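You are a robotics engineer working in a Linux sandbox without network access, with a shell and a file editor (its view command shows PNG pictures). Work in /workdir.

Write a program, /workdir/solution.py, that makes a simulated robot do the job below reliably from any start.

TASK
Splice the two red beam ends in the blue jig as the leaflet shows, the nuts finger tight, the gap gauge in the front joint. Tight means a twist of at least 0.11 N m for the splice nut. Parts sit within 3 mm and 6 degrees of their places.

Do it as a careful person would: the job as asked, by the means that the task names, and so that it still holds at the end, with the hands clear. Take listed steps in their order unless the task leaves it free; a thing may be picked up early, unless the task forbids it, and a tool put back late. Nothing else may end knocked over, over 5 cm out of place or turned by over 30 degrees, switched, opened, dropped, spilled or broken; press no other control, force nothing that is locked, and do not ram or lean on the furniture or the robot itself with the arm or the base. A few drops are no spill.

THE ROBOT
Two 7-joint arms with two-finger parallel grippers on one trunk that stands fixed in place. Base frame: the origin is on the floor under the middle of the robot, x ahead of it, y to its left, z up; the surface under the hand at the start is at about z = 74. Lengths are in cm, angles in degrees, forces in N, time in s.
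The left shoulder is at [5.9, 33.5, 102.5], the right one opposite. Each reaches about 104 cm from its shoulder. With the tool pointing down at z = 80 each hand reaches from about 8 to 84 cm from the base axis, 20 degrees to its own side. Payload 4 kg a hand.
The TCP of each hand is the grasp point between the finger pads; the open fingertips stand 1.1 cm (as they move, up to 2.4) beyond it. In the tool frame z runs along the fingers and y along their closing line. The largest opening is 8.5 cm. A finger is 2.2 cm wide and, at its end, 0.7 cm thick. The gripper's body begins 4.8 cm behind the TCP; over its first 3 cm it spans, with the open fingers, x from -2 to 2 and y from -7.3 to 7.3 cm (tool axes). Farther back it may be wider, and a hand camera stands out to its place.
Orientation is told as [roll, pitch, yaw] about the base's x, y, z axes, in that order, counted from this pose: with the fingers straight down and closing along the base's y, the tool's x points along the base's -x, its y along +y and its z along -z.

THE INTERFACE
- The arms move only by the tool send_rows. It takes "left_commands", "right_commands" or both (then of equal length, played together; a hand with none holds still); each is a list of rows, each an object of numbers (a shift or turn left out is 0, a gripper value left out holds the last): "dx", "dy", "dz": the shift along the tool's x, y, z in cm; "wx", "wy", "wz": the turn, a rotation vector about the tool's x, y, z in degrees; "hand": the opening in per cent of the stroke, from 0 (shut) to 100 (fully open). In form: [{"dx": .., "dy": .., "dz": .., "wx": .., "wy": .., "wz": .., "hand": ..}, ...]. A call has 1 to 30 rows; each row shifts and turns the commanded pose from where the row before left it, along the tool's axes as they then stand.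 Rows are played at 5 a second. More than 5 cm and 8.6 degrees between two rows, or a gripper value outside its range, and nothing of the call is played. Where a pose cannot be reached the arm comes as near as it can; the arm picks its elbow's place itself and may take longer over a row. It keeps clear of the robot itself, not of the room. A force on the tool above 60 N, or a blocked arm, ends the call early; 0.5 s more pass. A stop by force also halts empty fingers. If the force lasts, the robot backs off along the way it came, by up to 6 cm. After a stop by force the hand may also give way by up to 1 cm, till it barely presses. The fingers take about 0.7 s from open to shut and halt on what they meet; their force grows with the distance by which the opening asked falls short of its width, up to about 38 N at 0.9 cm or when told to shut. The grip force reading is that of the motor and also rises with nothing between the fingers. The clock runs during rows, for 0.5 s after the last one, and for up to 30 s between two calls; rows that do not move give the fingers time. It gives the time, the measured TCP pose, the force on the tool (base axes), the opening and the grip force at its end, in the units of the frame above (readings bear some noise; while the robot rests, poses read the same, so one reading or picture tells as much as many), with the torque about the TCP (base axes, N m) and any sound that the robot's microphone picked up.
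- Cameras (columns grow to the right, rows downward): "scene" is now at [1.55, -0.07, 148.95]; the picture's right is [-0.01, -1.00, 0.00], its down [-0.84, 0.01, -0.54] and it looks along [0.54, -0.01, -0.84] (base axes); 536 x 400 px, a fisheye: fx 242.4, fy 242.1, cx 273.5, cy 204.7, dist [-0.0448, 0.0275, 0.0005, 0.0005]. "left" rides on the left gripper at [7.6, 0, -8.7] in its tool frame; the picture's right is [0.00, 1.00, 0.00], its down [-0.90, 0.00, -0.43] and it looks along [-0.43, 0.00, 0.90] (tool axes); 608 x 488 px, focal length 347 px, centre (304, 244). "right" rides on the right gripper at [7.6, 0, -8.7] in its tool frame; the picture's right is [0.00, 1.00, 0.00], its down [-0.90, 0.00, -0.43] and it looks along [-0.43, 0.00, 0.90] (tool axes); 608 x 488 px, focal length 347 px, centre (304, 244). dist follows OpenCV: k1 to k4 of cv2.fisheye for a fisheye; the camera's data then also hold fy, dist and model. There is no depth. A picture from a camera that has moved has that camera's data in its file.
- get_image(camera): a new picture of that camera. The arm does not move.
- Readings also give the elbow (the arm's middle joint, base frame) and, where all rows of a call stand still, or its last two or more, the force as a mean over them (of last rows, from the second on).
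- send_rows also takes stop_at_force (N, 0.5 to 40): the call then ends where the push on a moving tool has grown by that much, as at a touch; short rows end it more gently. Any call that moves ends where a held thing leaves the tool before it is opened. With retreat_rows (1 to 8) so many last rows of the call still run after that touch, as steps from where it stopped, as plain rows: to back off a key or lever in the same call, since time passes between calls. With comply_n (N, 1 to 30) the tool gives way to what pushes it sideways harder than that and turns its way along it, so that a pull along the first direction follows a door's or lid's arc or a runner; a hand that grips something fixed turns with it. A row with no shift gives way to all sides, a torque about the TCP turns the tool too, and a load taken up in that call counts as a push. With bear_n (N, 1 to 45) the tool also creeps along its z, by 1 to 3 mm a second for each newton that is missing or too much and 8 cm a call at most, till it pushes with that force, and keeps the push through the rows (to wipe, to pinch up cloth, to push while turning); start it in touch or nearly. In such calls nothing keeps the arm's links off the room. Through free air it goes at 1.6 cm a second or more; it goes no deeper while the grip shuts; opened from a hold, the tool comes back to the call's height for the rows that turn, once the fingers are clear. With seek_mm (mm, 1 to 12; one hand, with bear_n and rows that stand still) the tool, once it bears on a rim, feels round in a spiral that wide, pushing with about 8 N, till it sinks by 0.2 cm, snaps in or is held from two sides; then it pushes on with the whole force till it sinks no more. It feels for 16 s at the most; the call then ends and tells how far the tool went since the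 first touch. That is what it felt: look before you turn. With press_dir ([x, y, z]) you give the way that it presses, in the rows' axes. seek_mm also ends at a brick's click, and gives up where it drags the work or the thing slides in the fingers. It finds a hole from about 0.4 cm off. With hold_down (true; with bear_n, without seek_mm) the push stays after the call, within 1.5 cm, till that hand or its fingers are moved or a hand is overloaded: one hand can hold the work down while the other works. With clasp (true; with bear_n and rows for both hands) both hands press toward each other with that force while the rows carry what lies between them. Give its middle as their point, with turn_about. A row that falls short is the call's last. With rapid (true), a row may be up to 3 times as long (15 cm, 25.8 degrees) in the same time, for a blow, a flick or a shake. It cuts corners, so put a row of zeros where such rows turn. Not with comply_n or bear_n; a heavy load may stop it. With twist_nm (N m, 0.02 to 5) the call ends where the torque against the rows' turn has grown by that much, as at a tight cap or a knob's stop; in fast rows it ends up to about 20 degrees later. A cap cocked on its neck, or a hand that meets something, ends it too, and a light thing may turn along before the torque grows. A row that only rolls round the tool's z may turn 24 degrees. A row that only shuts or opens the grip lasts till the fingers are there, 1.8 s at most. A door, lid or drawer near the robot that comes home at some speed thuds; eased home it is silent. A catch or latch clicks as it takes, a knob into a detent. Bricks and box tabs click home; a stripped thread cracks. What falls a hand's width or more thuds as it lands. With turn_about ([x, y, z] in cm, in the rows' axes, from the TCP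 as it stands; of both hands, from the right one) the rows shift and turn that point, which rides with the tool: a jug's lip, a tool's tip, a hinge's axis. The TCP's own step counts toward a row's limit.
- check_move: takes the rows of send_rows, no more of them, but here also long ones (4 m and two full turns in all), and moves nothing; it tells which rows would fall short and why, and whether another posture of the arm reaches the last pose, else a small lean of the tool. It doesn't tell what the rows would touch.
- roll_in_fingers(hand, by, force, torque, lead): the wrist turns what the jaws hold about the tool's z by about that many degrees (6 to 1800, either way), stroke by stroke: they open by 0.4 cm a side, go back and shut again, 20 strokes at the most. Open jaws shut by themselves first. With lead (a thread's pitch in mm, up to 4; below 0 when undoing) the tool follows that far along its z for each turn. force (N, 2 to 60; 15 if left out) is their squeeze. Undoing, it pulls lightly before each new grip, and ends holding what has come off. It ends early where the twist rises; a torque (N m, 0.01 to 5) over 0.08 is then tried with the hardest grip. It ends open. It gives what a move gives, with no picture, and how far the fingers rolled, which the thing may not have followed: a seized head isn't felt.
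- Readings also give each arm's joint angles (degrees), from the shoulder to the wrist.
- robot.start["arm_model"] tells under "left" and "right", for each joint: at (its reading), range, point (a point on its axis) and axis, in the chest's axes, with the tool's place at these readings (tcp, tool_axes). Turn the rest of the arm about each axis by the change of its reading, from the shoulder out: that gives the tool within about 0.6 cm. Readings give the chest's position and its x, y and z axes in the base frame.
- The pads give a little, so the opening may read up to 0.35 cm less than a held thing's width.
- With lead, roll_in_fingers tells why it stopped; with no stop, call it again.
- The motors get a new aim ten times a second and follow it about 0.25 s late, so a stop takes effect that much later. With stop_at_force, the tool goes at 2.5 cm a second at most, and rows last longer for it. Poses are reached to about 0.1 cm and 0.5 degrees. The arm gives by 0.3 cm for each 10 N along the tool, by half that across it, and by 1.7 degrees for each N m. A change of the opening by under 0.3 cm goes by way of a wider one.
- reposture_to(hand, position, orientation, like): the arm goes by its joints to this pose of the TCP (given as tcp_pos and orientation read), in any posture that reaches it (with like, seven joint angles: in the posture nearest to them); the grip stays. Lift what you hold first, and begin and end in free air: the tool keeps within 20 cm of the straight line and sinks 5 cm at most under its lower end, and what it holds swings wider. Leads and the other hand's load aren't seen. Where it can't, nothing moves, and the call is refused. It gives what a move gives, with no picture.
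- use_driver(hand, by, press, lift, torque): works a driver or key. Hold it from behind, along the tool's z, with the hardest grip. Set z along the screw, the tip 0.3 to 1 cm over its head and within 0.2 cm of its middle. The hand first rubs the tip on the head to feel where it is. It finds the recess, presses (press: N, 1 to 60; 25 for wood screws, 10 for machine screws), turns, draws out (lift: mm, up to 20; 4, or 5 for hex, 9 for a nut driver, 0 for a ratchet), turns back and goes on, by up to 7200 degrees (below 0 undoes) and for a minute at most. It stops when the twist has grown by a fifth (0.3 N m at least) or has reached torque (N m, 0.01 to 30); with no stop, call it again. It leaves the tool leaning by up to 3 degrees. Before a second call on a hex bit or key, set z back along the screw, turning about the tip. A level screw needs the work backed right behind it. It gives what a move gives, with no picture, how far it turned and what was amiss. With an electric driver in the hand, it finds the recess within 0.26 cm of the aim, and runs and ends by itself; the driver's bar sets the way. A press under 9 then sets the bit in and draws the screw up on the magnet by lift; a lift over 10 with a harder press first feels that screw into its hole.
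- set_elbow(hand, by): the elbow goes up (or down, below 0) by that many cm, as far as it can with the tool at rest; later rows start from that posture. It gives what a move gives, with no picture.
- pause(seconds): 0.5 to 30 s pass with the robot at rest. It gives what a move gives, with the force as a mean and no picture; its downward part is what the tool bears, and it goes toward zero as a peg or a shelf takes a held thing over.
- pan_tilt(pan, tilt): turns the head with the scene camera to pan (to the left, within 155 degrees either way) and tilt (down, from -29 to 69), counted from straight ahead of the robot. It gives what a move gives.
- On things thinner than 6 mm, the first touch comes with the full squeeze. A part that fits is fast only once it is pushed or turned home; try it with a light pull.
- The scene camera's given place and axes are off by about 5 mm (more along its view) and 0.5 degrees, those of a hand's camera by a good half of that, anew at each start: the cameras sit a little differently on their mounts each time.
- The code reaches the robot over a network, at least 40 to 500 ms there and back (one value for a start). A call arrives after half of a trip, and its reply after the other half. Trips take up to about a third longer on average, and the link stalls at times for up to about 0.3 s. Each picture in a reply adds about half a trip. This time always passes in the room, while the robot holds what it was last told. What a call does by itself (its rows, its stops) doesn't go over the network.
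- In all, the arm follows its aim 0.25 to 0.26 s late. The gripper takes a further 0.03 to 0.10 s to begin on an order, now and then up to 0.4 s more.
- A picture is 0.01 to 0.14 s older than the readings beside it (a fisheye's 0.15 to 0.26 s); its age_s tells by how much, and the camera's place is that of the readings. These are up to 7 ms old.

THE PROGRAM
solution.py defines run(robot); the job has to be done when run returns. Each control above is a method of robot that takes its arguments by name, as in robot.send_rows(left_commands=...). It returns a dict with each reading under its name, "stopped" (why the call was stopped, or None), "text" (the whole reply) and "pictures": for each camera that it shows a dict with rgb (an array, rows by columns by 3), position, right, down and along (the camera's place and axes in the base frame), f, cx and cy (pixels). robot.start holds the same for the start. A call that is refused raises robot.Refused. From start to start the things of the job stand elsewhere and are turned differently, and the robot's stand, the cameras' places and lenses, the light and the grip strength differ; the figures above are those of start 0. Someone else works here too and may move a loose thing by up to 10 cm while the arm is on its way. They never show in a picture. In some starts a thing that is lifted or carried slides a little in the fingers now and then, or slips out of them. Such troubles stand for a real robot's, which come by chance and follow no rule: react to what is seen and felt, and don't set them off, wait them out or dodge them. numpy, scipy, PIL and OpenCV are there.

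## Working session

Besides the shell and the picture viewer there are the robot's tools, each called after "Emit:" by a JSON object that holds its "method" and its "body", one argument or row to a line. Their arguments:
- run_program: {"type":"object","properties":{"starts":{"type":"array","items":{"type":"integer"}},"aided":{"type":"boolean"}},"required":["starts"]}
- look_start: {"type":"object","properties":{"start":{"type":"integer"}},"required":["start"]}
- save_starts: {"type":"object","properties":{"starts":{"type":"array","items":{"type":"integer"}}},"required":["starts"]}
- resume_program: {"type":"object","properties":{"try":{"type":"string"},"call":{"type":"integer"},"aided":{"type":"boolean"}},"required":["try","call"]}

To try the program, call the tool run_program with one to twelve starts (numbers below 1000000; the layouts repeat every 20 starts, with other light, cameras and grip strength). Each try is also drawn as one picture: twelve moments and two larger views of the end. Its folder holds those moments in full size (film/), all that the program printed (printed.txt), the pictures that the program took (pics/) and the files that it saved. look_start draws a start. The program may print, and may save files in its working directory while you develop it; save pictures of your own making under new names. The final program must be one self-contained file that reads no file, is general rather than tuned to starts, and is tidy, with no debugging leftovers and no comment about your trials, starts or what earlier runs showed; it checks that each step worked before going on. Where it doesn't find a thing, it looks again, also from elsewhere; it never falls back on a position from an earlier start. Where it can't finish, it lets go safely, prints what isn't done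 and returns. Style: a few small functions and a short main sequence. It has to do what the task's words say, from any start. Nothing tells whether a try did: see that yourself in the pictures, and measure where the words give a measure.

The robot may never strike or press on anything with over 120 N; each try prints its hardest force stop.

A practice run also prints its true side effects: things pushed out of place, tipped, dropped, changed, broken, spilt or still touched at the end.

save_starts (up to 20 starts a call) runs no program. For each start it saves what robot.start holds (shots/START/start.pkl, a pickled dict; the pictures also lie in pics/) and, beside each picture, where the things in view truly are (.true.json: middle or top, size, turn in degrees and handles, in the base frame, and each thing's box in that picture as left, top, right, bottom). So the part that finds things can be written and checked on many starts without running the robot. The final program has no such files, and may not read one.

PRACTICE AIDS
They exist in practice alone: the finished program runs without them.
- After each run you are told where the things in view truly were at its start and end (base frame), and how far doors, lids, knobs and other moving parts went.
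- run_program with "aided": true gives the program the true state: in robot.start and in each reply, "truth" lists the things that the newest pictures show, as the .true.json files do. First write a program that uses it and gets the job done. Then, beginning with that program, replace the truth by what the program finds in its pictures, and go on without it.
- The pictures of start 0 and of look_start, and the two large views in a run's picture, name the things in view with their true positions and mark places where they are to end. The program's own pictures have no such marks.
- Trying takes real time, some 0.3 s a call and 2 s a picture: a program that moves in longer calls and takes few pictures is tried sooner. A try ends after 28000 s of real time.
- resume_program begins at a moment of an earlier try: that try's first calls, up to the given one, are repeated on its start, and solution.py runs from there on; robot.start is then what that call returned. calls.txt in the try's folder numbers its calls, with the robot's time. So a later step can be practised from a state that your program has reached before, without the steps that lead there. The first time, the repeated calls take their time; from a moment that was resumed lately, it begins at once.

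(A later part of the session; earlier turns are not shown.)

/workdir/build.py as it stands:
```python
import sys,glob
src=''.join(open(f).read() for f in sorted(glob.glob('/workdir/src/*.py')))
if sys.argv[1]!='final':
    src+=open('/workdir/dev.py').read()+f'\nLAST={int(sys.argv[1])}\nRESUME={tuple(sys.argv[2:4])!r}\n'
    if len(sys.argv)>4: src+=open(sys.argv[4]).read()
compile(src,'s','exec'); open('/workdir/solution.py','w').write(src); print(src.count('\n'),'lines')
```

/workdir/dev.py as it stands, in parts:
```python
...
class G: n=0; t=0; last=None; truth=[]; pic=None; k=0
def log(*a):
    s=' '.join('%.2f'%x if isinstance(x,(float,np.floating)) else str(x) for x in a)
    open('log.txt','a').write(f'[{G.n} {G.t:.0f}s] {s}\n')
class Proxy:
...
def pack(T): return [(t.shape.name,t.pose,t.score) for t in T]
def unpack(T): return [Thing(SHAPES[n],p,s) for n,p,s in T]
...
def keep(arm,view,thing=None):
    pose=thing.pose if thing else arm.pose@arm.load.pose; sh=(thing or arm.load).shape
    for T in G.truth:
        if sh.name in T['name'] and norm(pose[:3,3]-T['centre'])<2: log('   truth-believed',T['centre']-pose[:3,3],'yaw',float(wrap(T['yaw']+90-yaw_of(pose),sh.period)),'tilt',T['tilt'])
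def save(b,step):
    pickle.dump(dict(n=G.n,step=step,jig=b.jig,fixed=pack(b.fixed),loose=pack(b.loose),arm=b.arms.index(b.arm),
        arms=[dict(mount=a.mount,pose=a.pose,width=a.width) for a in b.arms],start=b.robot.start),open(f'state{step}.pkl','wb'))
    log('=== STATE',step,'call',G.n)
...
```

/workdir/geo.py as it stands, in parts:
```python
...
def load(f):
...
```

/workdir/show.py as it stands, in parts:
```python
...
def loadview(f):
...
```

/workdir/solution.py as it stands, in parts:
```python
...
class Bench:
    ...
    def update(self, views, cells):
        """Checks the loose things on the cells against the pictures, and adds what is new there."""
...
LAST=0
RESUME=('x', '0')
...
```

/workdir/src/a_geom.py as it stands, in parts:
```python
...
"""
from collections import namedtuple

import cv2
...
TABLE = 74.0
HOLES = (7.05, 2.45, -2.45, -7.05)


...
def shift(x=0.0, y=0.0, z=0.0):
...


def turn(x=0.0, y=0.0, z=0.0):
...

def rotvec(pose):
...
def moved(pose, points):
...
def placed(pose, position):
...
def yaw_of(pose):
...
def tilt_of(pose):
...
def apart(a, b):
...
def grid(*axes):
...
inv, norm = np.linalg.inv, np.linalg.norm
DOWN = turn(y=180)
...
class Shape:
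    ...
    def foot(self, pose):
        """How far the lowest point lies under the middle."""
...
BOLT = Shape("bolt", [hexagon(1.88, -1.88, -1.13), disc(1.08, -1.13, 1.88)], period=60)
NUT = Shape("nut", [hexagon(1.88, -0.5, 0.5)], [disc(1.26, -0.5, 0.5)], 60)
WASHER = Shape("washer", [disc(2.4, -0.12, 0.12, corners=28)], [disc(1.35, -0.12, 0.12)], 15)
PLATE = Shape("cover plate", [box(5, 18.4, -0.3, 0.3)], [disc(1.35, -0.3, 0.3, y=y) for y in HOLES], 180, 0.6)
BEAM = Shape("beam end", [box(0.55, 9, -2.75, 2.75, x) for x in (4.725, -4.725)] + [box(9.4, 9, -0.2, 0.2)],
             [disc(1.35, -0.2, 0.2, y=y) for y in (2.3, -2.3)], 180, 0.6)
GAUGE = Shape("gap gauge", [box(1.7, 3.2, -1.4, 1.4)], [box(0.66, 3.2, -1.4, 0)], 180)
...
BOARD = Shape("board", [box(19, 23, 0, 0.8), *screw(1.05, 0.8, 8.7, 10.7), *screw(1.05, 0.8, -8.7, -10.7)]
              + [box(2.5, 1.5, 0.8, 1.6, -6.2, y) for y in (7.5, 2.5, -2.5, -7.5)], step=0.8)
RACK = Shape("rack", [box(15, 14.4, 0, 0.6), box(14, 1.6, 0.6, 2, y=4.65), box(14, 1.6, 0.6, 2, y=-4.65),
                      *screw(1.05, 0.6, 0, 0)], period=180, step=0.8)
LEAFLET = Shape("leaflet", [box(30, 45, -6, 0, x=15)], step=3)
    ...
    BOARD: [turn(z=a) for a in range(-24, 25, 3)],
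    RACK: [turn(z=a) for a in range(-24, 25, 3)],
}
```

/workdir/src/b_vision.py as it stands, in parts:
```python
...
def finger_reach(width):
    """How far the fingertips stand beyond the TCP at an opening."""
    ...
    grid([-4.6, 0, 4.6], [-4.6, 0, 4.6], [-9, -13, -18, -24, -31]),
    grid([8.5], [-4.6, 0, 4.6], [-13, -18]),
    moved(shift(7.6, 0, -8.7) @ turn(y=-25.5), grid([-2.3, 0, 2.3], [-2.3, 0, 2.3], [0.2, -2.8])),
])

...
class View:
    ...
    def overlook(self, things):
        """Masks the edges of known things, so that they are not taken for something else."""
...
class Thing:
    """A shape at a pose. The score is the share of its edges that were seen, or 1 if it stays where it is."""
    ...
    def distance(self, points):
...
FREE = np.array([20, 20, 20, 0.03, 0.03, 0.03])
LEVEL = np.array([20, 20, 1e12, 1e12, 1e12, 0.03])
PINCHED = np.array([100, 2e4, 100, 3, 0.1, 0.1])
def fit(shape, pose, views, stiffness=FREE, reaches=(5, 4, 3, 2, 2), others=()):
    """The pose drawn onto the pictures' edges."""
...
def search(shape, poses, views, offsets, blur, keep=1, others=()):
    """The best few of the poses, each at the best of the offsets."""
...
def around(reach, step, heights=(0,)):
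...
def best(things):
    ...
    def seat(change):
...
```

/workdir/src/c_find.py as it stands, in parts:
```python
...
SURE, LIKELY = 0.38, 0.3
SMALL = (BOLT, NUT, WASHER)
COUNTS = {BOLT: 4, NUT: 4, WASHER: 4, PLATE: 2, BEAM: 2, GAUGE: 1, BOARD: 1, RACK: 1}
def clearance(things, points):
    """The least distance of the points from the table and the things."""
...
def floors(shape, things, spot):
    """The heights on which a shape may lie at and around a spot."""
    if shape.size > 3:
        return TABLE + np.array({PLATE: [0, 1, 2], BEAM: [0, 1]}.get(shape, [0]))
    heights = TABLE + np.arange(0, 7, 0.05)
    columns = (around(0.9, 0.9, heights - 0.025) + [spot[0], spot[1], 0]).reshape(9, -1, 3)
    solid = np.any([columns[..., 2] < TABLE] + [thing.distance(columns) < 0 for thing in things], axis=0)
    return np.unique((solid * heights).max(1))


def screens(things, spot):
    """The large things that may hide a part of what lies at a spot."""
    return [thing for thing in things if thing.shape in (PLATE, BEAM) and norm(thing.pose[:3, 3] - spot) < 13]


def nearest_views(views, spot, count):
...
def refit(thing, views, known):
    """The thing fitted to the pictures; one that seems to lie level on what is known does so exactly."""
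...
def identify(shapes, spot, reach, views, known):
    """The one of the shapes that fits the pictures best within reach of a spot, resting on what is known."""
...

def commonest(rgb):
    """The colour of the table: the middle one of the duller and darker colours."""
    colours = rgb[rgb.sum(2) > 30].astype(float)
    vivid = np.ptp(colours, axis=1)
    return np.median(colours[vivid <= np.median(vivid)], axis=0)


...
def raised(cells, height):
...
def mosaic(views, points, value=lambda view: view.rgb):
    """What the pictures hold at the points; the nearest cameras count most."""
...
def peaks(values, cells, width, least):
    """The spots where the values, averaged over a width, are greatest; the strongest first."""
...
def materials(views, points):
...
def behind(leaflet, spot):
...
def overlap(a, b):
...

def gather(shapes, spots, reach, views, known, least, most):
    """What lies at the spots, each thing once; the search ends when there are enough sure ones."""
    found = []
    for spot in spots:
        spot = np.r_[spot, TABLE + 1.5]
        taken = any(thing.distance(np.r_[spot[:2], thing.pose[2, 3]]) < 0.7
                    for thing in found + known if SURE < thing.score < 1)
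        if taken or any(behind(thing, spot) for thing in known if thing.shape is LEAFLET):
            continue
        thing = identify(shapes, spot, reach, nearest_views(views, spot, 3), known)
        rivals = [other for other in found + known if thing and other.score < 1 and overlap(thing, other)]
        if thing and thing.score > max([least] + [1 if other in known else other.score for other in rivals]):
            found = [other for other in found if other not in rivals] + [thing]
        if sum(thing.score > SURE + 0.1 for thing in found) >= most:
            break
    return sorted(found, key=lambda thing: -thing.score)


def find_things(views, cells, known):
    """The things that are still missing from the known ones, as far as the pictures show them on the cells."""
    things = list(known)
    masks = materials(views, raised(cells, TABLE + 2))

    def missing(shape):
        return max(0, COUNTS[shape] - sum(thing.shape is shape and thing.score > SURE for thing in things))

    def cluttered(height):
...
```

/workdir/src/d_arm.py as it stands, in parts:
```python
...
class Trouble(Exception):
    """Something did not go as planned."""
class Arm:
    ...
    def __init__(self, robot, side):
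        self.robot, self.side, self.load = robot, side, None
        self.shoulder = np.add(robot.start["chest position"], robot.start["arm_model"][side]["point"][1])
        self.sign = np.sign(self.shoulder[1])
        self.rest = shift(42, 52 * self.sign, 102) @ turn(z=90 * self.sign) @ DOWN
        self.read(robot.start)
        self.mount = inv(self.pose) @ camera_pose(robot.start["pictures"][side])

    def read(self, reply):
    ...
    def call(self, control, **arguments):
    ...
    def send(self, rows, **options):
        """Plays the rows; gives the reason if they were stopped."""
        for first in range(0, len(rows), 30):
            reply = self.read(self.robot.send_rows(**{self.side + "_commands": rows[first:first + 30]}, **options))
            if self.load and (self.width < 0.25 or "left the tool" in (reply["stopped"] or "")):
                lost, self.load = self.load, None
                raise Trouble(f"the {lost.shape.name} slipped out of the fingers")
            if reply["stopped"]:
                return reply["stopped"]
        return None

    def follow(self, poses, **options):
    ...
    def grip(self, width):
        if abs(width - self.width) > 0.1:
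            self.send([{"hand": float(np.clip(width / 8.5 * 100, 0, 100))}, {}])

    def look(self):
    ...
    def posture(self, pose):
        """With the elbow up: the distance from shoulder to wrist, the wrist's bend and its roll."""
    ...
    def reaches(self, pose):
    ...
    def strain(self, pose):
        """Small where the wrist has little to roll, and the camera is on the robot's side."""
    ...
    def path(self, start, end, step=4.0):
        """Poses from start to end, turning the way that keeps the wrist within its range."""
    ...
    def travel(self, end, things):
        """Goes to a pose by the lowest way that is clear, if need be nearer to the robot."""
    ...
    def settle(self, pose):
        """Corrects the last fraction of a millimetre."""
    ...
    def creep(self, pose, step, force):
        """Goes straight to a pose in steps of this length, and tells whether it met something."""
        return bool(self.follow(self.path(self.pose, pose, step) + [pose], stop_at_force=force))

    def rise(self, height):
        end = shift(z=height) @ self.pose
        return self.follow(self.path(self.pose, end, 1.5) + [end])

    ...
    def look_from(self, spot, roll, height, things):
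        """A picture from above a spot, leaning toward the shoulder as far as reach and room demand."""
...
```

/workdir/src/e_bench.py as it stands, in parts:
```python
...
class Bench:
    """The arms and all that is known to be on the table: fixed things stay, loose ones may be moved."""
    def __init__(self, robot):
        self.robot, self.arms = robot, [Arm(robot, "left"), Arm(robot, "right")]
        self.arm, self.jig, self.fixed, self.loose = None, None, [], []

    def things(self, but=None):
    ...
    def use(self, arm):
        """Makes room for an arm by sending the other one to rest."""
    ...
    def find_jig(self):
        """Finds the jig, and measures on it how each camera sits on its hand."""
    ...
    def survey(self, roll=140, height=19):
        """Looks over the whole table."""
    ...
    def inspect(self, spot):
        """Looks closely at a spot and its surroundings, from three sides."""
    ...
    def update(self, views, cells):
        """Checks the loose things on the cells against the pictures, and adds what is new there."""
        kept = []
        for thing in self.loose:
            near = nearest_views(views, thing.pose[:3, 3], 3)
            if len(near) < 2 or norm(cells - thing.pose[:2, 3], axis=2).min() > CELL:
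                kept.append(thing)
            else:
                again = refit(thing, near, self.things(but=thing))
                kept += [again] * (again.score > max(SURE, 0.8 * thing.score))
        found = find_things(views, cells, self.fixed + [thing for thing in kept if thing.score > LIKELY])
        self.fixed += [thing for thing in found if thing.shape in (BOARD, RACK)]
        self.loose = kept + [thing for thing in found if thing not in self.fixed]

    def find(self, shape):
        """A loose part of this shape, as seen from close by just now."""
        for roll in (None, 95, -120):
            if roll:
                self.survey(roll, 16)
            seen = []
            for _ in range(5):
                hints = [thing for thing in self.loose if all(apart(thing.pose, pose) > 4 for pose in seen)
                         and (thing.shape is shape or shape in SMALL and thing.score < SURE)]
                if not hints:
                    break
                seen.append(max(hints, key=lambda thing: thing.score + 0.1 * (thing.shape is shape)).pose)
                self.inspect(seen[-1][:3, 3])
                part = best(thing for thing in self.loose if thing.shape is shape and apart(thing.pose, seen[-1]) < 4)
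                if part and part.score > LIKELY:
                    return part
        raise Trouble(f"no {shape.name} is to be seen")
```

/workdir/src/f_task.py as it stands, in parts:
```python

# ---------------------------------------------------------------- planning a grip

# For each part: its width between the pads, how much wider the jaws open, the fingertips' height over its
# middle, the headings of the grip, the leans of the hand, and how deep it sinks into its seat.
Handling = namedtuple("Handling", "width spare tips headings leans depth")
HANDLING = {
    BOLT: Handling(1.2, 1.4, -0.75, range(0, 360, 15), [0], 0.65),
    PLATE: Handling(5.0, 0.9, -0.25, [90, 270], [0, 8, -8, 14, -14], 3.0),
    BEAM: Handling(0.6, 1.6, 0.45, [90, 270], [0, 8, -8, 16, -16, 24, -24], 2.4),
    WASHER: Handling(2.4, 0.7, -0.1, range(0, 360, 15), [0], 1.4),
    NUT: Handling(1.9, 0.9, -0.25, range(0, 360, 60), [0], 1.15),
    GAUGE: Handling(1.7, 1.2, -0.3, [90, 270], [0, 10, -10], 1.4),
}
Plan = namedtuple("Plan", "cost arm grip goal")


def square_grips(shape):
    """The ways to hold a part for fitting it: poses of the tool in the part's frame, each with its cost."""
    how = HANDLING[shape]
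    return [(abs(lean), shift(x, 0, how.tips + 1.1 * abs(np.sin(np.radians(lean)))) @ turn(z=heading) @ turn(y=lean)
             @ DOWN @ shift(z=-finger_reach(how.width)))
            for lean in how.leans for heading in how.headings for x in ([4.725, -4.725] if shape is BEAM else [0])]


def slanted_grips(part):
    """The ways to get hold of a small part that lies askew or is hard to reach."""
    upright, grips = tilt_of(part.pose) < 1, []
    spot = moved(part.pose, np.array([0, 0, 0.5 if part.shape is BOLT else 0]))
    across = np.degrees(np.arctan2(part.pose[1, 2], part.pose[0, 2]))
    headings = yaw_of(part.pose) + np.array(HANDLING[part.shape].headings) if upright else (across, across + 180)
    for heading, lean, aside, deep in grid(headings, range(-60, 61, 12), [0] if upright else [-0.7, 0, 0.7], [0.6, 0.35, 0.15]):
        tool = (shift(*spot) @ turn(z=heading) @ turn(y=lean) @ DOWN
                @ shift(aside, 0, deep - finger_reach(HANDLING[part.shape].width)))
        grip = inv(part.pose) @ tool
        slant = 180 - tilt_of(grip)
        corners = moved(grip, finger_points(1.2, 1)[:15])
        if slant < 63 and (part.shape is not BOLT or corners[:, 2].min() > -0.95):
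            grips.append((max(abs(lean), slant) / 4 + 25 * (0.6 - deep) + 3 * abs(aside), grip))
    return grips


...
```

```bash
cd /workdir && cat > ed.py <<'E'
def sub(f,a,b):
    s=open(f).read(); assert s.count(a)==1,(f,a,s.count(a)); open(f,'w').write(s.replace(a,b))
def tail(f,a,b):
    s=open(f).read(); open(f,'w').write(s[:s.index(a)]+b)
def swap(f,a,z,b):
    s=open(f).read(); i=s.index(a); j=s.index(z,i+1); open(f,'w').write(s[:i]+b+s[j:])
A,B,C,D,E,F=['/workdir/src/'+n+'.py' for n in ('a_geom','b_vision','c_find','d_arm','e_bench','f_task')]
E
python - <<'EOF'
from ed import *
sub(B,'''    grid([8.5], [-4.6, 0, 4.6], [-13, -18]),
''','''    grid([8.5], [-4.6, 0, 4.6], [-13, -18]),
    grid([-6.2], [-1.6, 1.6], [-8, -12]),
''')
sub(A,'''    RACK: [turn(z=a) for a in range(-24, 25, 3)],
}
''','''    RACK: [turn(z=a) for a in range(-24, 25, 3)],
}
ASKEW = [turn(z=a) @ turn(x=b) @ turn(y=c) for a, b, c in grid(range(0, 180, 6), [*range(-40, 41, 10), 90], range(0, 180, 15))]
''')
swap(C,'    if shape.size > 3:\n        return TABLE','\n\ndef screens','''    if shape in (BOARD, RACK):
        return np.array([TABLE])
    heights = TABLE + np.arange(0, 7, 0.05)
    columns = (around(0.9 if shape.size < 3 else 5.4, 0.9, heights - 0.025) + [*spot[:2], 0]).reshape(-1, len(heights), 3)
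    near = [thing for thing in things if thing.shape is not LEAFLET and thing.distance(spot) < 9]
    solid = np.any([columns[..., 2] < TABLE] + [thing.distance(columns) < 0 for thing in near], axis=0)
    return np.union1d((solid * heights).max(1), [TABLE, TABLE + 2] if shape is PLATE else [])
''')
sub(C,'''def commonest(rgb):''','''def identify_askew(shapes, spot, reach, views, known):
    """The large part that fits the pictures best within reach of a spot, however it has fallen."""
    found = []
    for shape in shapes:
        poses = [shift(spot[0], spot[1], TABLE + shape.foot(rest)) @ rest for rest in ASKEW]
        for pose in search(shape, poses, views, around(reach, 0.8, range(7)), 5, 24):
            found.append(fit(shape, pose, views, FREE, (12, 10, 8, 6, 5, 4, 3), screens(known, spot)))
    return refit(best(found), views, known)


def commonest(rgb):''')
sub(C,'def gather(shapes, spots, reach, views, known, least, most):','def gather(finder, shapes, spots, reach, views, known, least, most):')
sub(C,'''        if taken or any(behind(thing, spot) for thing in known if thing.shape is LEAFLET):
            continue
        thing = identify(shapes, spot, reach, nearest_views(views, spot, 3), known)
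''','''        near = nearest_views(views, spot, 3)
        if taken or not near or any(behind(thing, spot) for thing in known if thing.shape is LEAFLET):
            continue
        thing = finder(shapes, spot, reach, near, known)
''')
tail(C,'def find_things','''def find_things(views, cells, known, doubted):
    """The things on the cells that the known ones lack; of a doubted shape, one more is looked for."""
    things = list(known)
    masks = materials(views, raised(cells, TABLE + 2))

    def missing(shape):
        return max(COUNTS[shape] - sum(thing.shape is shape and thing.score > SURE for thing in things),
                   shape is doubted and shape in SMALL)

    def cluttered(height, width=1.6, least=0.09):
        for view in views:
            view.overlook(things)
        return peaks(mosaic(views, raised(cells, TABLE + height), clutter)[..., 0], cells, width, least)

    def between_plates():
        plates = [thing.pose[:2, 3] for thing in things if thing.shape is PLATE]
        return [(a + b) / 2 for a, b in zip(plates, plates[1:])]

    for finder, shape, spots, reach, least in (
            (identify, BOARD, lambda: peaks(masks[BOARD], cells, 22, 0.5)[:1], 2.5, 0.25),
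            (identify, BEAM, lambda: peaks(masks[BEAM], cells, 10, 0.4), 2.5, SURE),
            (identify_askew, BEAM, lambda: peaks(masks[BEAM], cells, 10, 0.4), 3.2, SURE),
            (identify, GAUGE, lambda: peaks(masks[GAUGE], cells, 3, 0.3), 1.4, LIKELY),
            (identify, PLATE, lambda: sorted(cluttered(2.3), key=lambda spot: -spot[1]), 1, 0.45),
            (identify_askew, PLATE, lambda: cluttered(2.3, 14, 0.01)[:2], 5.6, SURE),
            (identify, RACK, between_plates, 3, 0.25)):
        if missing(shape):
            found = gather(finder, [shape], spots(), reach, views, things, least, missing(shape))[:missing(shape)]
            things += [Thing(shape, thing.pose) if shape in (BOARD, RACK) else thing for thing in found]
    for least in (SURE, 0.2):
        shapes = [shape for shape in SMALL if missing(shape)]
        if shapes:
            things += gather(identify, shapes, cluttered(1.3), 1.4, views, things, least, sum(map(missing, shapes)))
    return things[len(known):]
''')

sub(D,'self.robot, self.side, self.load = robot, side, None','self.robot, self.side, self.load, self.asked = robot, side, None, 8.5')
sub(D,'(self.width < 0.25 or','(self.width < self.asked + 0.15 or')
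sub(D,'''        if abs(width - self.width) > 0.1:
''','''        self.asked = width
        if abs(width - self.width) > 0.1:
''')
swap(D,'        """Goes straight to a pose in steps','\n    def rise','''        """Goes straight to a pose in steps of this length, and tells whether it was stopped twice at one place."""
        stops = []
        while self.follow(self.path(self.pose, pose, step) + [pose], stop_at_force=force):
            if len(stops) > 3 or stops and norm(self.pose[:3, 3] - stops[-1]) < 0.15:
                return True
            stops.append(self.pose[:3, 3])
        return False
''')

# ---- bench
sub(E,'self.arm, self.jig, self.fixed, self.loose = None, None, [], []','''self.arm, self.jig, self.fixed, self.loose = None, None, [], []
        self.wanted, self.tried, self.surveys = None, [], []''')
sub(E,'''        found = find_things(views, cells, self.fixed + [thing for thing in kept if thing.score > LIKELY])
''','''        found = find_things(views, cells, self.fixed + [thing for thing in kept if thing.score > LIKELY],
                            self.wanted.shape if self.surveys else None)
''')
tail(E,'    def find(self, shape):','''    def find(self, seat):
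        """A loose part for a seat, as seen from close by just now. Each spot is tried thrice before a new survey."""
        def tries(thing):
            return sum(apart(thing.pose, pose) < 1.5 for pose in self.tried)
        if seat is not self.wanted:
            self.wanted, self.tried, self.surveys = seat, [], []
        while len(self.surveys) < 3:
            hints = [thing for thing in self.loose if thing.shape is seat.shape and thing.score > LIKELY and tries(thing) < 3
                     or seat.shape in SMALL and thing.score < SURE and not tries(thing)]
            if not hints or len(self.tried) > 9:
                self.tried, self.surveys = [], self.surveys + [(95, -120, 40)[len(self.surveys)]]
                self.survey(self.surveys[-1], 16)
                continue
            pose = max(hints, key=lambda thing: thing.score + 0.3 * (thing.shape is seat.shape) - 0.1 * tries(thing)).pose
            self.tried.append(pose)
            self.inspect(pose[:3, 3])
            part = best(thing for thing in self.loose if thing.shape is seat.shape and apart(thing.pose, pose) < 2)
            if part and part.score > LIKELY:
                return part
        return None
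''')
EOF
```

```text
(no output)
```

```bash
cd /workdir && python - <<'EOF'
from ed import *
sub(E,'self.wanted, self.tried, self.surveys = None, [], []','self.wanted, self.tried, self.surveys = None, [], 0')
tail(E,'    def find(self, seat):','''    def find(self, seat):
        """A loose part for a seat, as seen from close by just now. A spot is tried thrice before a new survey."""
        def tries(thing):
            return sum(apart(thing.pose, pose) < 1.5 for pose in self.tried)
        if seat is not self.wanted:
            self.wanted, self.tried, self.surveys = seat, [], 0
        while True:
            hints = [thing for thing in self.loose if thing.shape is seat.shape and thing.score > LIKELY and tries(thing) < 3
                     or seat.shape in SMALL and thing.score < SURE and not tries(thing)]
            if hints and len(self.tried) < 10:
                hint = max(hints, key=lambda thing: thing.score + 0.3 * (thing.shape is seat.shape) - 0.1 * tries(thing))
                self.tried.append(hint.pose)
                self.inspect(hint.pose[:3, 3])
                part = best(thing for thing in self.loose if thing.shape is seat.shape and apart(thing.pose, hint.pose) < 2)
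                if part and part.score > LIKELY:
                    return part
            elif self.surveys < 3:
                self.tried, self.surveys = [], self.surveys + 1
                self.survey(140 - 85 * self.surveys, 16)
            else:
                return None
''')
open(F,'w').write('''

# ---------------------------------------------------------------- planning a grip

# For each part: its width between the pads, how much wider the jaws open, the fingertips' height over its
# middle, the headings of the grip, the leans of the hand, and how deep it sinks into its seat.
Handling = namedtuple("Handling", "width spare tips headings leans depth")
HANDLING = {
    BOLT: Handling(1.2, 1.6, -0.75, range(0, 360, 15), [0], 0.65),
    PLATE: Handling(5.0, 1.2, -0.25, [90, 270], [0, 8, -8, 14, -14], 3.0),
    BEAM: Handling(0.6, 1.6, 0.45, [90, 270], [0, 8, -8, 16, -16, 24, -24], 2.4),
    WASHER: Handling(2.4, 1.3, -0.1, range(0, 360, 15), [0], 1.4),
    NUT: Handling(1.9, 1.2, -0.35, range(0, 360, 60), [0], 1.15),
    GAUGE: Handling(1.7, 1.2, -0.3, [90, 270], [0, 10, -10], 1.4),
}
# A grip's pose is that of the tool in the part's frame; rest is how the part is to lie when it is set down.
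Grip = namedtuple("Grip", "cost pose width rest")
Plan = namedtuple("Plan", "cost arm grip opening goal")


def square_grips(shape, leans):
    """The ways to hold a part for fitting it."""
    how = HANDLING[shape]
    return [Grip(abs(lean), shift(x, 0, how.tips + 1.1 * abs(np.sin(np.radians(lean)))) @ turn(z=heading) @ turn(y=lean)
                 @ DOWN @ shift(z=-finger_reach(how.width)), how.width, turn())
            for lean, heading, x in grid(leans, how.headings, [4.725, -4.725] if shape is BEAM else [0])]


def rough_grips(part):
    """The ways to get hold of a small part that lies askew, next to a wall or far away."""
    shape, level, grips = part.shape, tilt_of(part.pose) < 1, []
    first = yaw_of(part.pose) if level else np.degrees(np.arctan2(part.pose[1, 2], part.pose[0, 2]))
    step = 15 if shape in (NUT, WASHER) or level and shape is BOLT else 90
    middle = inv(part.pose) @ shift(*moved(part.pose, np.array([0, 0, 0.5 * (shape is BOLT)])))
    for heading, lean, aside, deep in grid(range(0, 360, step), range(-60, 61, 12), [-0.75, -0.4, 0, 0.4, 0.75],
                                           [0.6, 0.35, 0.1, -0.15]):
        tips = middle @ turn(z=first + heading) @ turn(y=lean) @ DOWN @ shift(aside, 0, deep)
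        x, y, z = moved(inv(tips), shape.points).T
        width, held = (2 * np.max((abs(y) + abs(shape.radii[:, 0]))[(abs(x) < 1.1 - rim) & (z < -rim)], initial=0)
                       for rim in (-0.1, 0.18))
        slant, skew = 180 - tilt_of(tips), abs(tips[2, 1])
        rights = slant < 63 and skew < 0.2
        if held > max(0.95 * width, 0.85 * HANDLING[shape].width):
            cost = max(abs(lean), slant) / 4 + 40 * skew if rights else abs(lean) / 4 + 40 + 15 * (heading % 90 > 0)
            cost += 25 * (0.6 - deep) + 5 * abs(aside) + 15 * (held - HANDLING[shape].width)
            grips.append(Grip(cost, tips @ shift(z=-finger_reach(held)), held, turn() if rights else placed(part.pose, 0)))
    return grips


def choose(bench, part, grips, goals):
    """The arm, the grip and the one of the goals that leave the most room at the least cost."""
    spare, things, plans = HANDLING[part.shape].spare, bench.things(but=part), []
    for arm, grip in product(bench.arms, grips):
        way = [shift(z=0.2) @ part.pose @ grip.pose @ shift(z=-back) for back in (0, 1, 2.5, 5)]
        for opening in grip.width + np.array([spare, spare / 2]) if arm.reaches(way[0]) and arm.reaches(way[-1]) else []:
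            room = arm.room(things, way, opening)
            if room > 0.12:
                cost = grip.cost + 3 * (arm is not bench.arm) + arm.strain(way[0]) - 10 * (opening - grip.width)
                plans.append(Plan(cost - 60 * min(room, 0.4) - 3 * min(room, 1.5), arm, grip, opening, None))
            if room > 0.25:
                break
    for plan in sorted(plans, key=lambda plan: plan.cost):
        for goal in goals(plan.arm, plan.grip):
            if all(plan.arm.reaches(shift(z=height) @ goal @ plan.grip.pose) for height in (0, 5)):
                return plan._replace(goal=goal)
    return None


def plan_fitting(bench, part, seat):
    """How one arm can take a part straight to its seat, if it can."""
    def goals(arm, grip):
        return sorted((seat.pose @ turn(z=angle) for angle in range(0, 360, part.shape.period)),
                      key=lambda goal: arm.strain(goal @ grip.pose))
    if part.shape.size < 3 and tilt_of(part.pose) > 1:
        return None
    return choose(bench, part, square_grips(part.shape, HANDLING[part.shape].leans), goals)


def free_places(bench, arm, part, grip):
    """Poses for a part on the bare table in front of the jig, where both arms can get at it."""
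    things, shape = bench.things(but=part), part.shape
    spots = [shift(*bench.jig[:3, 3] + [x, y, shape.foot(grip.rest)]) for x, y in grid([-11, -13.5, -16], range(-12, 13, 3))]
    spots.sort(key=lambda spot: abs(spot[1, 3]) / 30 - min([shape.size + 4] + [thing.distance(spot[:3, 3]) for thing in things]))
    for spot in spots[:4]:
        for goal in sorted((spot @ turn(z=angle) @ grip.rest for angle in range(0, 360, 15)),
                           key=lambda goal: arm.strain(goal @ grip.pose)):
            above = shift(z=1) @ goal
            if (arm.reaches(goal @ grip.pose) and clearance(things, moved(above, shape.points)) > 0.9
                    and arm.room(things, [above @ grip.pose], grip.width + 1.2) > 0.3):
                yield goal


def plan_moving(bench, part):
    """How a part can be brought to a better place, and if possible be stood upright there."""
    grips = rough_grips(part) if part.shape.size < 3 else square_grips(part.shape, range(-48, 49, 8))
    return choose(bench, part, grips, lambda arm, grip: free_places(bench, arm, part, grip))


# ---------------------------------------------------------------- handling parts

def pick(bench, part, plan):
    """Takes a part as planned, after a last look from right above it. A thin washer is gripped softly."""
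    arm, grip, name = bench.use(plan.arm), plan.grip, part.shape.name
    arm.grip(8.5)
    arm.travel(part.pose @ grip.pose @ shift(z=-5), bench.things())
    seen = fit(part.shape, part.pose, [arm.look()], LEVEL, others=screens(bench.things(but=part), part.pose[:3, 3]))
    log("last look", (seen.pose - part.pose)[:2, 3], seen.score)
    if seen.score < 0.5 * part.score or apart(seen.pose, part.pose) > 0.4:
        raise Trouble(f"the {name} is no longer there")
    arm.grip(plan.opening)
    tool = seen.pose @ grip.pose
    if arm.creep(tool @ shift(z=-0.6), 0.5, 5):
        raise Trouble(f"the fingers met something above the {name}")
    arm.settle(tool @ shift(z=-0.6))
    met = arm.creep(shift(z=-0.4 * (part.shape is WASHER)) @ tool, 0.12, 3.5)
    log("down", met, (arm.pose - tool)[:3, 3])
    arm.grip(grip.width - 0.45 if part.shape is WASHER and grip.width > 2 else 0)
    log("gripped", arm.width, arm.force)
    if not -0.3 < arm.width - grip.width < 0.4:
        raise Trouble(f"the fingers missed the {name}")
    arm.load = Thing(part.shape, shift(y=-(inv(arm.pose) @ tool)[1, 3]) @ inv(arm.pose) @ seen.pose)
    bench.loose.remove(part)
    if arm.creep(shift(z=5) @ arm.pose, 0.5, 20):
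        arm.load = None
        raise Trouble(f"the {name} does not come free")


def check_load(arm):
    """Looks whether the load has slid in the fingers, and takes note of where it is now."""
    view, shape, held = arm.look(), arm.load.shape, arm.load.pose
    keep(arm, view)
    view.pose = inv(arm.pose) @ view.pose
    stiffness, steps = LEVEL if shape.size < 3 else PINCHED, np.arange(-1.5, 1.55, 0.1)
    swung = [shift(z=2) @ turn(y=angle) @ shift(z=-2) @ held for angle in range(-24, 25, 4)]
    offsets = grid(steps / 2, [0], [0]) if shape is WASHER else grid(steps if shape.size > 3 else [0], [0], steps[12:])
    kept = fit(shape, held, [view], stiffness, (3, 2, 2))
    slid = best(fit(shape, pose, [view], stiffness, (3, 2, 2))
                for pose in search(shape, [held] if shape is WASHER else swung, [view], offsets, 1.3, 3))
    log("in hand", arm.width, "kept", (kept.pose - held)[:3, 3], kept.score,
        "slid", (slid.pose - held)[:3, 3], rotvec(slid.pose @ inv(held)).round(), slid.score)
    if slid.score > max(kept.score + 0.1, 0.25):
        arm.load.pose = slid.pose
    elif kept.score > LIKELY:
        arm.load.pose = kept.pose


def release(arm):
    arm.load = None
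    arm.grip(min(arm.width + 1, 8.5))
    arm.rise(5)


def set_down(bench, arm, goal):
    """Stands the load on the table."""
    shape = arm.load.shape
    arm.travel(shift(z=5) @ goal @ inv(arm.load.pose), bench.things())
    check_load(arm)
    tool = goal @ inv(arm.load.pose)
    if not arm.creep(shift(z=1.5) @ tool, 0.5, 5):
        arm.creep(shift(z=-1) @ tool, 0.12, 3)
    log("set down", (arm.pose - tool)[:3, 3])
    release(arm)
    bench.loose.append(Thing(shape, goal, 0.9))


def insert(bench, arm, goal):
    """Lowers the load into its seat, and feels for the way in if it lands on a rim."""
    def left():
        return arm.pose[2, 3] - home[2, 3]

    def press(force):
        arm.creep(shift(z=-left() - 0.5) @ arm.pose, 0.12, force)
        log("touch", (arm.pose - home)[:3, 3], arm.force)

    shape, depth = arm.load.shape, HANDLING[arm.load.shape].depth
    slack = {WASHER: 0.7, NUT: 1.14}.get(shape, 0.3)
    arm.travel(shift(z=depth + 2.5) @ goal @ inv(arm.load.pose), bench.things())
    for aside in (0, 0.12, -0.12, 0.24, -0.24):
        check_load(arm)
        home = goal @ shift(y=aside * (shape is GAUGE)) @ inv(arm.load.pose)
        if not arm.creep(shift(z=depth + 0.35) @ home, 0.4, 5):
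            arm.settle(shift(z=depth + 0.35) @ home)
            arm.creep(shift(z=-0.5) @ home, 0.12, 4)
        log("touch", (arm.pose - home)[:3, 3], arm.force)
        if left() > slack and aside and shape is not GAUGE:
            arm.send([{}] * 3, bear_n=8, seek_mm=3)
            log("seek", (arm.pose - home)[:3, 3], arm.force)
            press(4)
        if 0.15 < left() < depth - 0.4:
            press(9)
        if left() < slack:
            return
        arm.rise(depth + 1.3 - left())
    raise Trouble(f"the {shape.name} does not go into its place")


def tighten(arm, goal):
    """Runs a nut down until it has proved tight twice; between rounds the fingers go back onto its middle."""
    arm.load, rolled, proofs = None, 0, 0
    for _ in range(8):
        reply = arm.call("roll_in_fingers", by=720, force=15, torque=TWIST, lead=PITCH)
        rolled += abs(reply["fingers rolled"])
        proofs = proofs + 1 if "torque asked" in (reply["stopped"] or "") else 0
        log("roll", reply["fingers rolled"], proofs, arm.width, (arm.pose - goal)[:3, 3])
        if proofs == 2:
            break
        height = finger_reach(2) + HANDLING[NUT].tips + max(0, THREAD - rolled / 360 * PITCH / 10)
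        arm.creep(shift(*goal[:3, 3]) @ shift(z=height) @ turn(z=yaw_of(arm.pose)) @ DOWN, 0.12, 5)
    if proofs < 2 or rolled / 360 * PITCH / 10 < THREAD - 0.25 or arm.width < 2.4:
        arm.call("roll_in_fingers", by=-min(rolled + 360, 1800), force=15, lead=-PITCH)
        raise Trouble("the nut does not run down its bolt")
    arm.rise(5)


def confirm(bench, seats):
    """Looks which of the seats hold their parts; a part that sits amiss counts as loose again."""
    arm, spot = bench.arm, np.mean([seat.pose[:3, 3] for seat in seats], axis=0)
    arm.grip(8.5)
    roll = arm.posture(arm.pose)[2]
    views = [view for back in (0, 70) for view in arm.look_from(spot, roll - back * np.sign(roll), 9, bench.things())]
    for seat in seats:
        bench.fixed = [thing for thing in bench.fixed if thing is not seat]
        seen = fit(seat.shape, seat.pose, views, others=[thing for thing in bench.fixed if apart(thing.pose, seat.pose) < 10])
        log("placed", seat.shape.name, (seen.pose - seat.pose)[:3, 3], rotvec(seen.pose @ inv(seat.pose)).round(), seen.score)
        keep(arm, views[-1], seat)
        if seen.score > 0.33:
            bench.loose = [thing for thing in bench.loose if not overlap(thing, seen)]
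            if norm((seen.pose - seat.pose)[:3, 3]) < 0.3 and tilt_of(seen.pose) < 6:
                bench.fixed.append(seat)
            else:
                bench.loose.append(seen)


def install(bench, part, seat):
    """Brings a part into its seat or, if it lies badly for that, to a better place."""
    fitting = plan_fitting(bench, part, seat)
    plan = fitting or plan_moving(bench, part)
    log("FOUND", part.shape.name, part.pose[:3, 3], yaw_of(part.pose), tilt_of(part.pose), part.score,
        "fit" if fitting else "MOVE", plan and (plan.arm.side, round(plan.cost), round(180 - tilt_of(part.pose @ plan.grip.pose)), round(180 - tilt_of(plan.grip.pose)), round(float(plan.grip.width), 1), round(float(plan.opening), 1)))
    if not plan:
        raise Trouble(f"there is no way to take hold of the {part.shape.name}")
    pick(bench, part, plan)
    if not fitting:
        return set_down(bench, plan.arm, plan.goal)
    insert(bench, plan.arm, plan.goal)
    if part.shape is NUT:
        tighten(plan.arm, plan.goal)
        return bench.fixed.append(seat)
    release(plan.arm)
    return confirm(bench, [seat])


def let_go(bench):
    """Frees the working hand: what it holds is stood on the table, and it rises clear."""
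    arm = bench.arm
    if arm.load:
        places = free_places(bench, arm, arm.load, Grip(0, inv(arm.load.pose), arm.width, turn()))
        set_down(bench, arm, next(places, placed(arm.pose @ arm.load.pose, bench.jig[:3, 3] + [-14, 0, 1])))
    arm.grip(min(arm.width + 1, 8.5))
    arm.rise(max(0, TABLE + 13 - arm.pose[2, 3]))


def recover(bench, seat):
    """After a mishap: frees the hand, and looks what has become of the part and of the bolts that stand free."""
    spot = np.r_[bench.arm.pose[:2, 3], TABLE + 4]
    let_go(bench)
    bench.inspect(spot)
    if norm(spot - bench.jig[:3, 3]) < 12 + 2 * seat.shape.size:
        if not any(thing.shape is PLATE for thing in bench.fixed):
            confirm(bench, [thing for thing in bench.fixed if thing.shape is BOLT] + [seat])
        elif seat.shape is not NUT:
            confirm(bench, [seat])


# ---------------------------------------------------------------- the job

# The leaflet's steps: each part with its seat in the jig's frame.
STEPS = ([(BOLT, shift(0, y, 4.13)) for y in HOLES] + [(PLATE, shift(0, 0, 3.3))]
         + [(BEAM, shift(0, y, 3.8)) for y in (-4.77, 4.77)] + [(PLATE, shift(0, 0, 4.3))]
         + [(WASHER, shift(0, y, 4.72)) for y in HOLES] + [(NUT, shift(0, y, 5.35)) for y in HOLES]
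         + [(GAUGE, shift(-4.72, 0, 6.52))])


def assemble(bench):
    """Fills the seats in the leaflet's order, going on after each mishap."""
    seats, mishap = [Thing(shape, bench.jig @ pose) for shape, pose in STEPS], False
    for _ in range(4 * len(seats)):
        seat = next((seat for seat in seats if seat not in bench.fixed), None)
        if not seat:
            return
        try:
            if mishap:
                recover(bench, seat)
            elif part := bench.find(seat):
                install(bench, part, seat)
            else:
                print(f"No {seat.shape.name} is to be seen.")
                return
            mishap = False
            save(bench)
        except (Trouble, bench.robot.Refused) as trouble:
            print(f"Mishap: {trouble}.")
            log("TROUBLE", trouble, bench.arm.pose[:3, 3])
            mishap = True


def withdraw(bench):
    """Takes the hands clear of the work, and tells what is not done."""
    done = Counter(thing.shape for thing in bench.fixed)
    lacking = [f"{count} x {shape.name}" for shape, count in (Counter(shape for shape, _ in STEPS) - done).items()]
    print("Not fitted: " + ", ".join(lacking) if lacking else "The splice is complete.")
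    with suppress(Trouble, bench.robot.Refused):
        if bench.arm:
            let_go(bench)
            bench.use(None)


def run(robot):
    bench = Bench(robot)
    try:
        bench.find_jig()
        bench.survey()
        assemble(bench)
    except (Trouble, robot.Refused) as trouble:
        print(f"Stopped: {trouble}.")
    withdraw(bench)
''')
sub(A,'from collections import namedtuple\n','from collections import Counter, namedtuple\nfrom contextlib import suppress\nfrom itertools import product\n')
sub(A,'HOLES = (7.05, 2.45, -2.45, -7.05)\n','''HOLES = (7.05, 2.45, -2.45, -7.05)  # along the jig
THREAD = 1.05  # how far a nut runs down its bolt
PITCH = 1.75  # mm
TWIST = 0.16  # N m: finger tight, with a margin
''')
EOF
```

```text
(no output)
```

```bash
cd /workdir && python - <<'EOF'
from ed import *
swap(F,'def tighten','def install','''def tighten(arm, goal):
    """Runs a nut down until it has proved tight twice; one that binds on the way is turned back first."""
    def roll(by, **limit):
        reply = arm.call("roll_in_fingers", by=by, force=15, lead=float(np.sign(by) * PITCH), **limit)
        log("roll", reply["fingers rolled"], reply["stopped"], arm.width, (arm.pose - goal)[:3, 3])
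        return np.sign(by) * abs(reply["fingers rolled"]) / 3600 * PITCH, "torque asked" in (reply["stopped"] or "")

    arm.load, left, proofs = None, THREAD, 0
    for _ in range(12):
        gone, tight = roll(720, torque=TWIST)
        left -= gone
        if tight and left > 0.25:
            left, tight = min(left - roll(-360)[0], THREAD), False
        proofs = proofs + 1 if tight else 0
        if proofs == 2:
            return arm.rise(5)
        arm.grip(max(arm.width, 2.7))
        height = finger_reach(2) + HANDLING[NUT].tips + max(left, 0)
        arm.creep(shift(*goal[:3, 3]) @ shift(z=height) @ turn(z=yaw_of(arm.pose)) @ DOWN, 0.12, 5)
    raise Trouble("the nut does not run down its bolt")


def confirm(bench, seats):
    """Looks which of the seats hold their parts; a part that sits amiss counts as loose again."""
    arm, spot = bench.arm, np.mean([seat.pose[:3, 3] for seat in seats], axis=0)
    arm.grip(8.5)
    roll = arm.posture(arm.pose)[2]
    views = [view for back in (0, 70) for view in arm.look_from(spot, roll - back * np.sign(roll), 9, bench.things())]
    for seat in seats:
        bench.fixed = [thing for thing in bench.fixed if thing is not seat]
        seen = fit(seat.shape, seat.pose, views, others=[thing for thing in bench.fixed if apart(thing.pose, seat.pose) < 10])
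        log("placed", seat.shape.name, (seen.pose - seat.pose)[:3, 3], rotvec(seen.pose @ inv(seat.pose)).round(), seen.score)
        keep(arm, views[-1], seat)
        if seen.score > (0.33 if seat.shape.size < 3 else 0.4):
            bench.loose = [thing for thing in bench.loose if thing.shape is not seat.shape or apart(thing.pose, seen.pose) > 1]
            if norm((seen.pose - seat.pose)[:3, 3]) < 0.3 and tilt_of(seen.pose) < 6:
                bench.fixed.append(seat)
            else:
                bench.loose.append(seen)


''')
swap(F,'    if not fitting:\n        return set_down','def let_go','''    if not fitting:
        set_down(bench, plan.arm, plan.goal)
        return
    insert(bench, plan.arm, plan.goal)
    if part.shape is NUT:
        tighten(plan.arm, plan.goal)
        bench.fixed.append(seat)
    else:
        release(plan.arm)
        confirm(bench, [seat])
    if seat not in bench.fixed:
        raise Trouble(f"the {part.shape.name} does not sit right")


''')
swap(F,'    if norm(spot - bench.jig[:3, 3]) < 12','# ------','''    plates = [thing for thing in bench.things() if thing.shape is PLATE]
    seats = [seat] * (seat.shape is not NUT) + [bolt for bolt in bench.fixed if bolt.shape is BOLT
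                                                and all(plate.distance(bolt.pose[:3, 3]) > 4 for plate in plates)]
    if seats and norm(spot - bench.jig[:3, 3]) < 12 + 2 * seat.shape.size:
        confirm(bench, seats)


''')
tail('dev.py','def save(b,step)','''def save(b):
    pickle.dump(dict(n=G.n,jig=b.jig,fixed=pack(b.fixed),loose=pack(b.loose),arm=b.arms.index(b.arm),
        arms=[dict(mount=a.mount,pose=a.pose,width=a.width) for a in b.arms],start=b.robot.start),open(f'state{G.n:04d}.pkl','wb'))
    k=sum(t.shape in HANDLING for t in b.fixed); log('=== STATE',k,'cpu %.0f'%time.process_time(),'wall %.0f'%(time.time()-G.t0))
    if k>=LAST: raise StopIteration
_find_jig,_survey,_run=Bench.find_jig,Bench.survey,run
def find_jig(b):
    G.b=b
    if not RESUME: return _find_jig(b)
    S=G.S; G.n=S['n']; b.jig=S['jig']; b.fixed=unpack(S['fixed']); b.loose=unpack(S['loose']); b.arm=b.arms[S['arm']]
    for a,d in zip(b.arms,S['arms']): a.__dict__.update(d)
    Thing.__eq__=lambda a,c: a is c or isinstance(c,Thing) and a.shape is c.shape and a.score==c.score==1 and norm(a.pose-c.pose)<.1
def survey(b,*a):
    if a or not RESUME: _survey(b,*a)
    log('SURVEY',a,' '.join(f'{t.shape.name[:4]}{t.score*100:.0f}' for t in b.fixed+b.loose if .25<t.score and (t.score<1 or not a)))
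    if not a and not RESUME: log('jig',b.jig[:2,3],yaw_of(b.jig)); save(b)
Bench.find_jig,Bench.survey=find_jig,survey
def run(robot):
    robot=Proxy(robot); G.t0=time.time(); cv2.setNumThreads(1)
    if RESUME:
        G.S=pickle.load(open(f'/workdir/runs/{RESUME[0]}/state{int(RESUME[1]):04d}.pkl','rb')); robot.start=G.S['start']
    try: _run(robot); log('END')
    except StopIteration: pass
    except Exception: log(traceback.format_exc()); print(traceback.format_exc()[-400:])
''')
open('build.py','w').write('''import sys,glob,ast,re
src=''.join(open(f).read() for f in sorted(glob.glob('/workdir/src/*.py')))
if sys.argv[1]!='final':
    rest=[a for a in sys.argv[2:] if not a.endswith('.py')]
    src+=open('/workdir/dev.py').read()+f'\\nLAST={int(sys.argv[1])}\\nRESUME={tuple(rest)!r}\\n'
    src+=''.join(open(a).read() for a in sys.argv[2:] if a.endswith('.py'))
else:
    drop=set()
    for n in ast.walk(ast.parse(src)):
        if isinstance(n,ast.Expr) and isinstance(n.value,ast.Call) and getattr(n.value.func,'id','') in ('log','keep','save'): drop|=set(range(n.lineno,n.end_lineno+1))
    src=''.join(l for i,l in enumerate(src.splitlines(True),1) if i not in drop)
compile(src,'s','exec'); open('/workdir/solution.py','w').write(src); print(src.count('\\n'),'lines')
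''')
sub(F,'    met = arm.creep(shift(z=-0.4','    arm.creep(shift(z=-0.4')
sub(F,'log("down", met, ','log("down", ')
EOF
grep -B14 "torque asked" runs/011_start2/replies.txt | grep "gripper_width" | head; python - <<'E'
import pickle
print(list(pickle.load(open('/workdir/shots/0/start.pkl','rb')).keys()))
E
cat > t14.py <<'E'
from show import *
import lay
cv2.setNumThreads(1)
log=lambda *a:None
def bench_from(S):
    b=Bench(NS(start=S['start'])); b.jig=S['jig']; b.fixed=unpack(S['fixed']); b.loose=unpack(S['loose']); b.arm=b.arms[S['arm']]
    for a,d in zip(b.arms,S['arms']): a.__dict__.update(d)
    return b
def tell(b,part,seat):
    t=time.time(); f=plan_fitting(b,part,seat); plan=f or plan_moving(b,part)
    return (f"{part.shape.name} {part.pose[:3,3]} tilt {tilt_of(part.pose):.0f} {'fit' if f else 'MOVE'} "+(f"{plan.arm.side} cost {plan.cost:.0f} lean {180-tilt_of(part.pose@plan.grip.pose):.0f} slant {180-tilt_of(plan.grip.pose):.0f} yaw {yaw_of(part.pose@plan.grip.pose):.0f} w {plan.grip.width:.1f}/{plan.opening:.1f} at {inv(plan.grip.pose)[:3,3]} rest {tilt_of(plan.goal):.0f}" if plan else 'NONE')+f' {time.time()-t:.0f}s'),f,plan
if __name__=='__main__':
  for r in (0,4,17):
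    R=f'runs/011_start{r}'; S=pickle.load(open(max(glob.glob(R+'/state*.pkl'),key=lambda f:int(f.split('state')[1][:-4])),'rb')); b=bench_from(S)
    v=loadview(sorted(glob.glob(R+'/v*.pkl'))[-1]); b.loose=v.loose
    for p in b.loose:
        if p.shape is NUT and p.score>.3: print(r,'%.2f'%p.score,tell(b,p,Thing(NUT,b.jig@STEPS[15][1]))[0])
E
export OMP_NUM_THREADS=1 OPENBLAS_NUM_THREADS=1; python t14.py
```

```text
right_gripper_width: 8.57
right_gripper_width: 2.91
right_gripper_width: 2.92
right_gripper_width: 2.91
['stopped', 'text', 'time', 'left_tcp_pos', 'left_orientation', 'left_contact_force', 'left_wrist_torque', 'left_gripper_width', 'left_gripper_force', 'left_joint angles', 'left_elbow', 'right_tcp_pos', 'right_orientation', 'right_contact_force', 'right_wrist_torque', 'right_gripper_width', 'right_gripper_force', 'right_joint angles', 'right_elbow', 'chest position', 'chest axes', 'head pan, tilt', 'pictures', 'arm_model']Traceback (most recent call last):
  File "/workdir/t14.py", line 14, in <module>
    R=f'runs/011_start{r}'; S=pickle.load(open(max(glob.glob(R+'/state*.pkl'),key=lambda f:int(f.split('state')[1][:-4])),'rb')); b=bench_from(S)
                                                                                                                                    ~~~~~~~~~~^^^
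  File "/workdir/t14.py", line 6, in bench_from
    b=Bench(NS(start=S['start'])); b.jig=S['jig']; b.fixed=unpack(S['fixed']); b.loose=unpack(S['loose']); b.arm=b.arms[S['arm']]
  File "<string>", line 9, in __init__
  File "<string>", line 18, in __init__
KeyError: 'pictures'
```

```bash
cd /workdir && python - <<'E'
import pickle
S=pickle.load(open('runs/011_start0/state3.pkl','rb')); print(type(S['start']),list(S['start'].keys()))
E
grep -n "start=" runs/011_start0/solution.py | cut -c1-250; python - <<'E'
import pickle
S=pickle.load(open('/workdir/shots/0/start.pkl','rb')); print(S['pictures'].keys(),S['pictures']['left'].keys())
E
```

```text
<class 'dict'> ['stopped', 'text', 'time', 'left_tcp_pos', 'left_orientation', 'left_contact_force', 'left_wrist_torque', 'left_gripper_width', 'left_gripper_force', 'left_joint angles', 'left_elbow', 'right_tcp_pos', 'right_orientation', 'right_contact_force', 'right_wrist_torque', 'right_gripper_width', 'right_gripper_force', 'right_joint angles', 'right_elbow', 'chest position', 'chest axes', 'head pan, tilt', 'truth', 'arm_model']
1094:    def __init__(s,r): s.r=r; s.start=r.start; s.Refused=r.Refused
1119:        arms=[dict(mount=a.mount,bias=a.bias,pose=a.pose,width=a.width) for a in b.arms],start={k:v for k,v in b.robot.start.items() if k!='pictures'}),open(f'state{step}.pkl','wb'))
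1125:            S=pickle.load(open(glob.glob(f'/workdir/runs/{RESUME[0]}/state{RESUME[1]}.pkl')[0],'rb')); robot.start=S['start']
dict_keys(['scene', 'right', 'left']) dict_keys(['position', 'right', 'down', 'along', 'f', 'cx', 'cy', 'age_s', 'rgb'])
```

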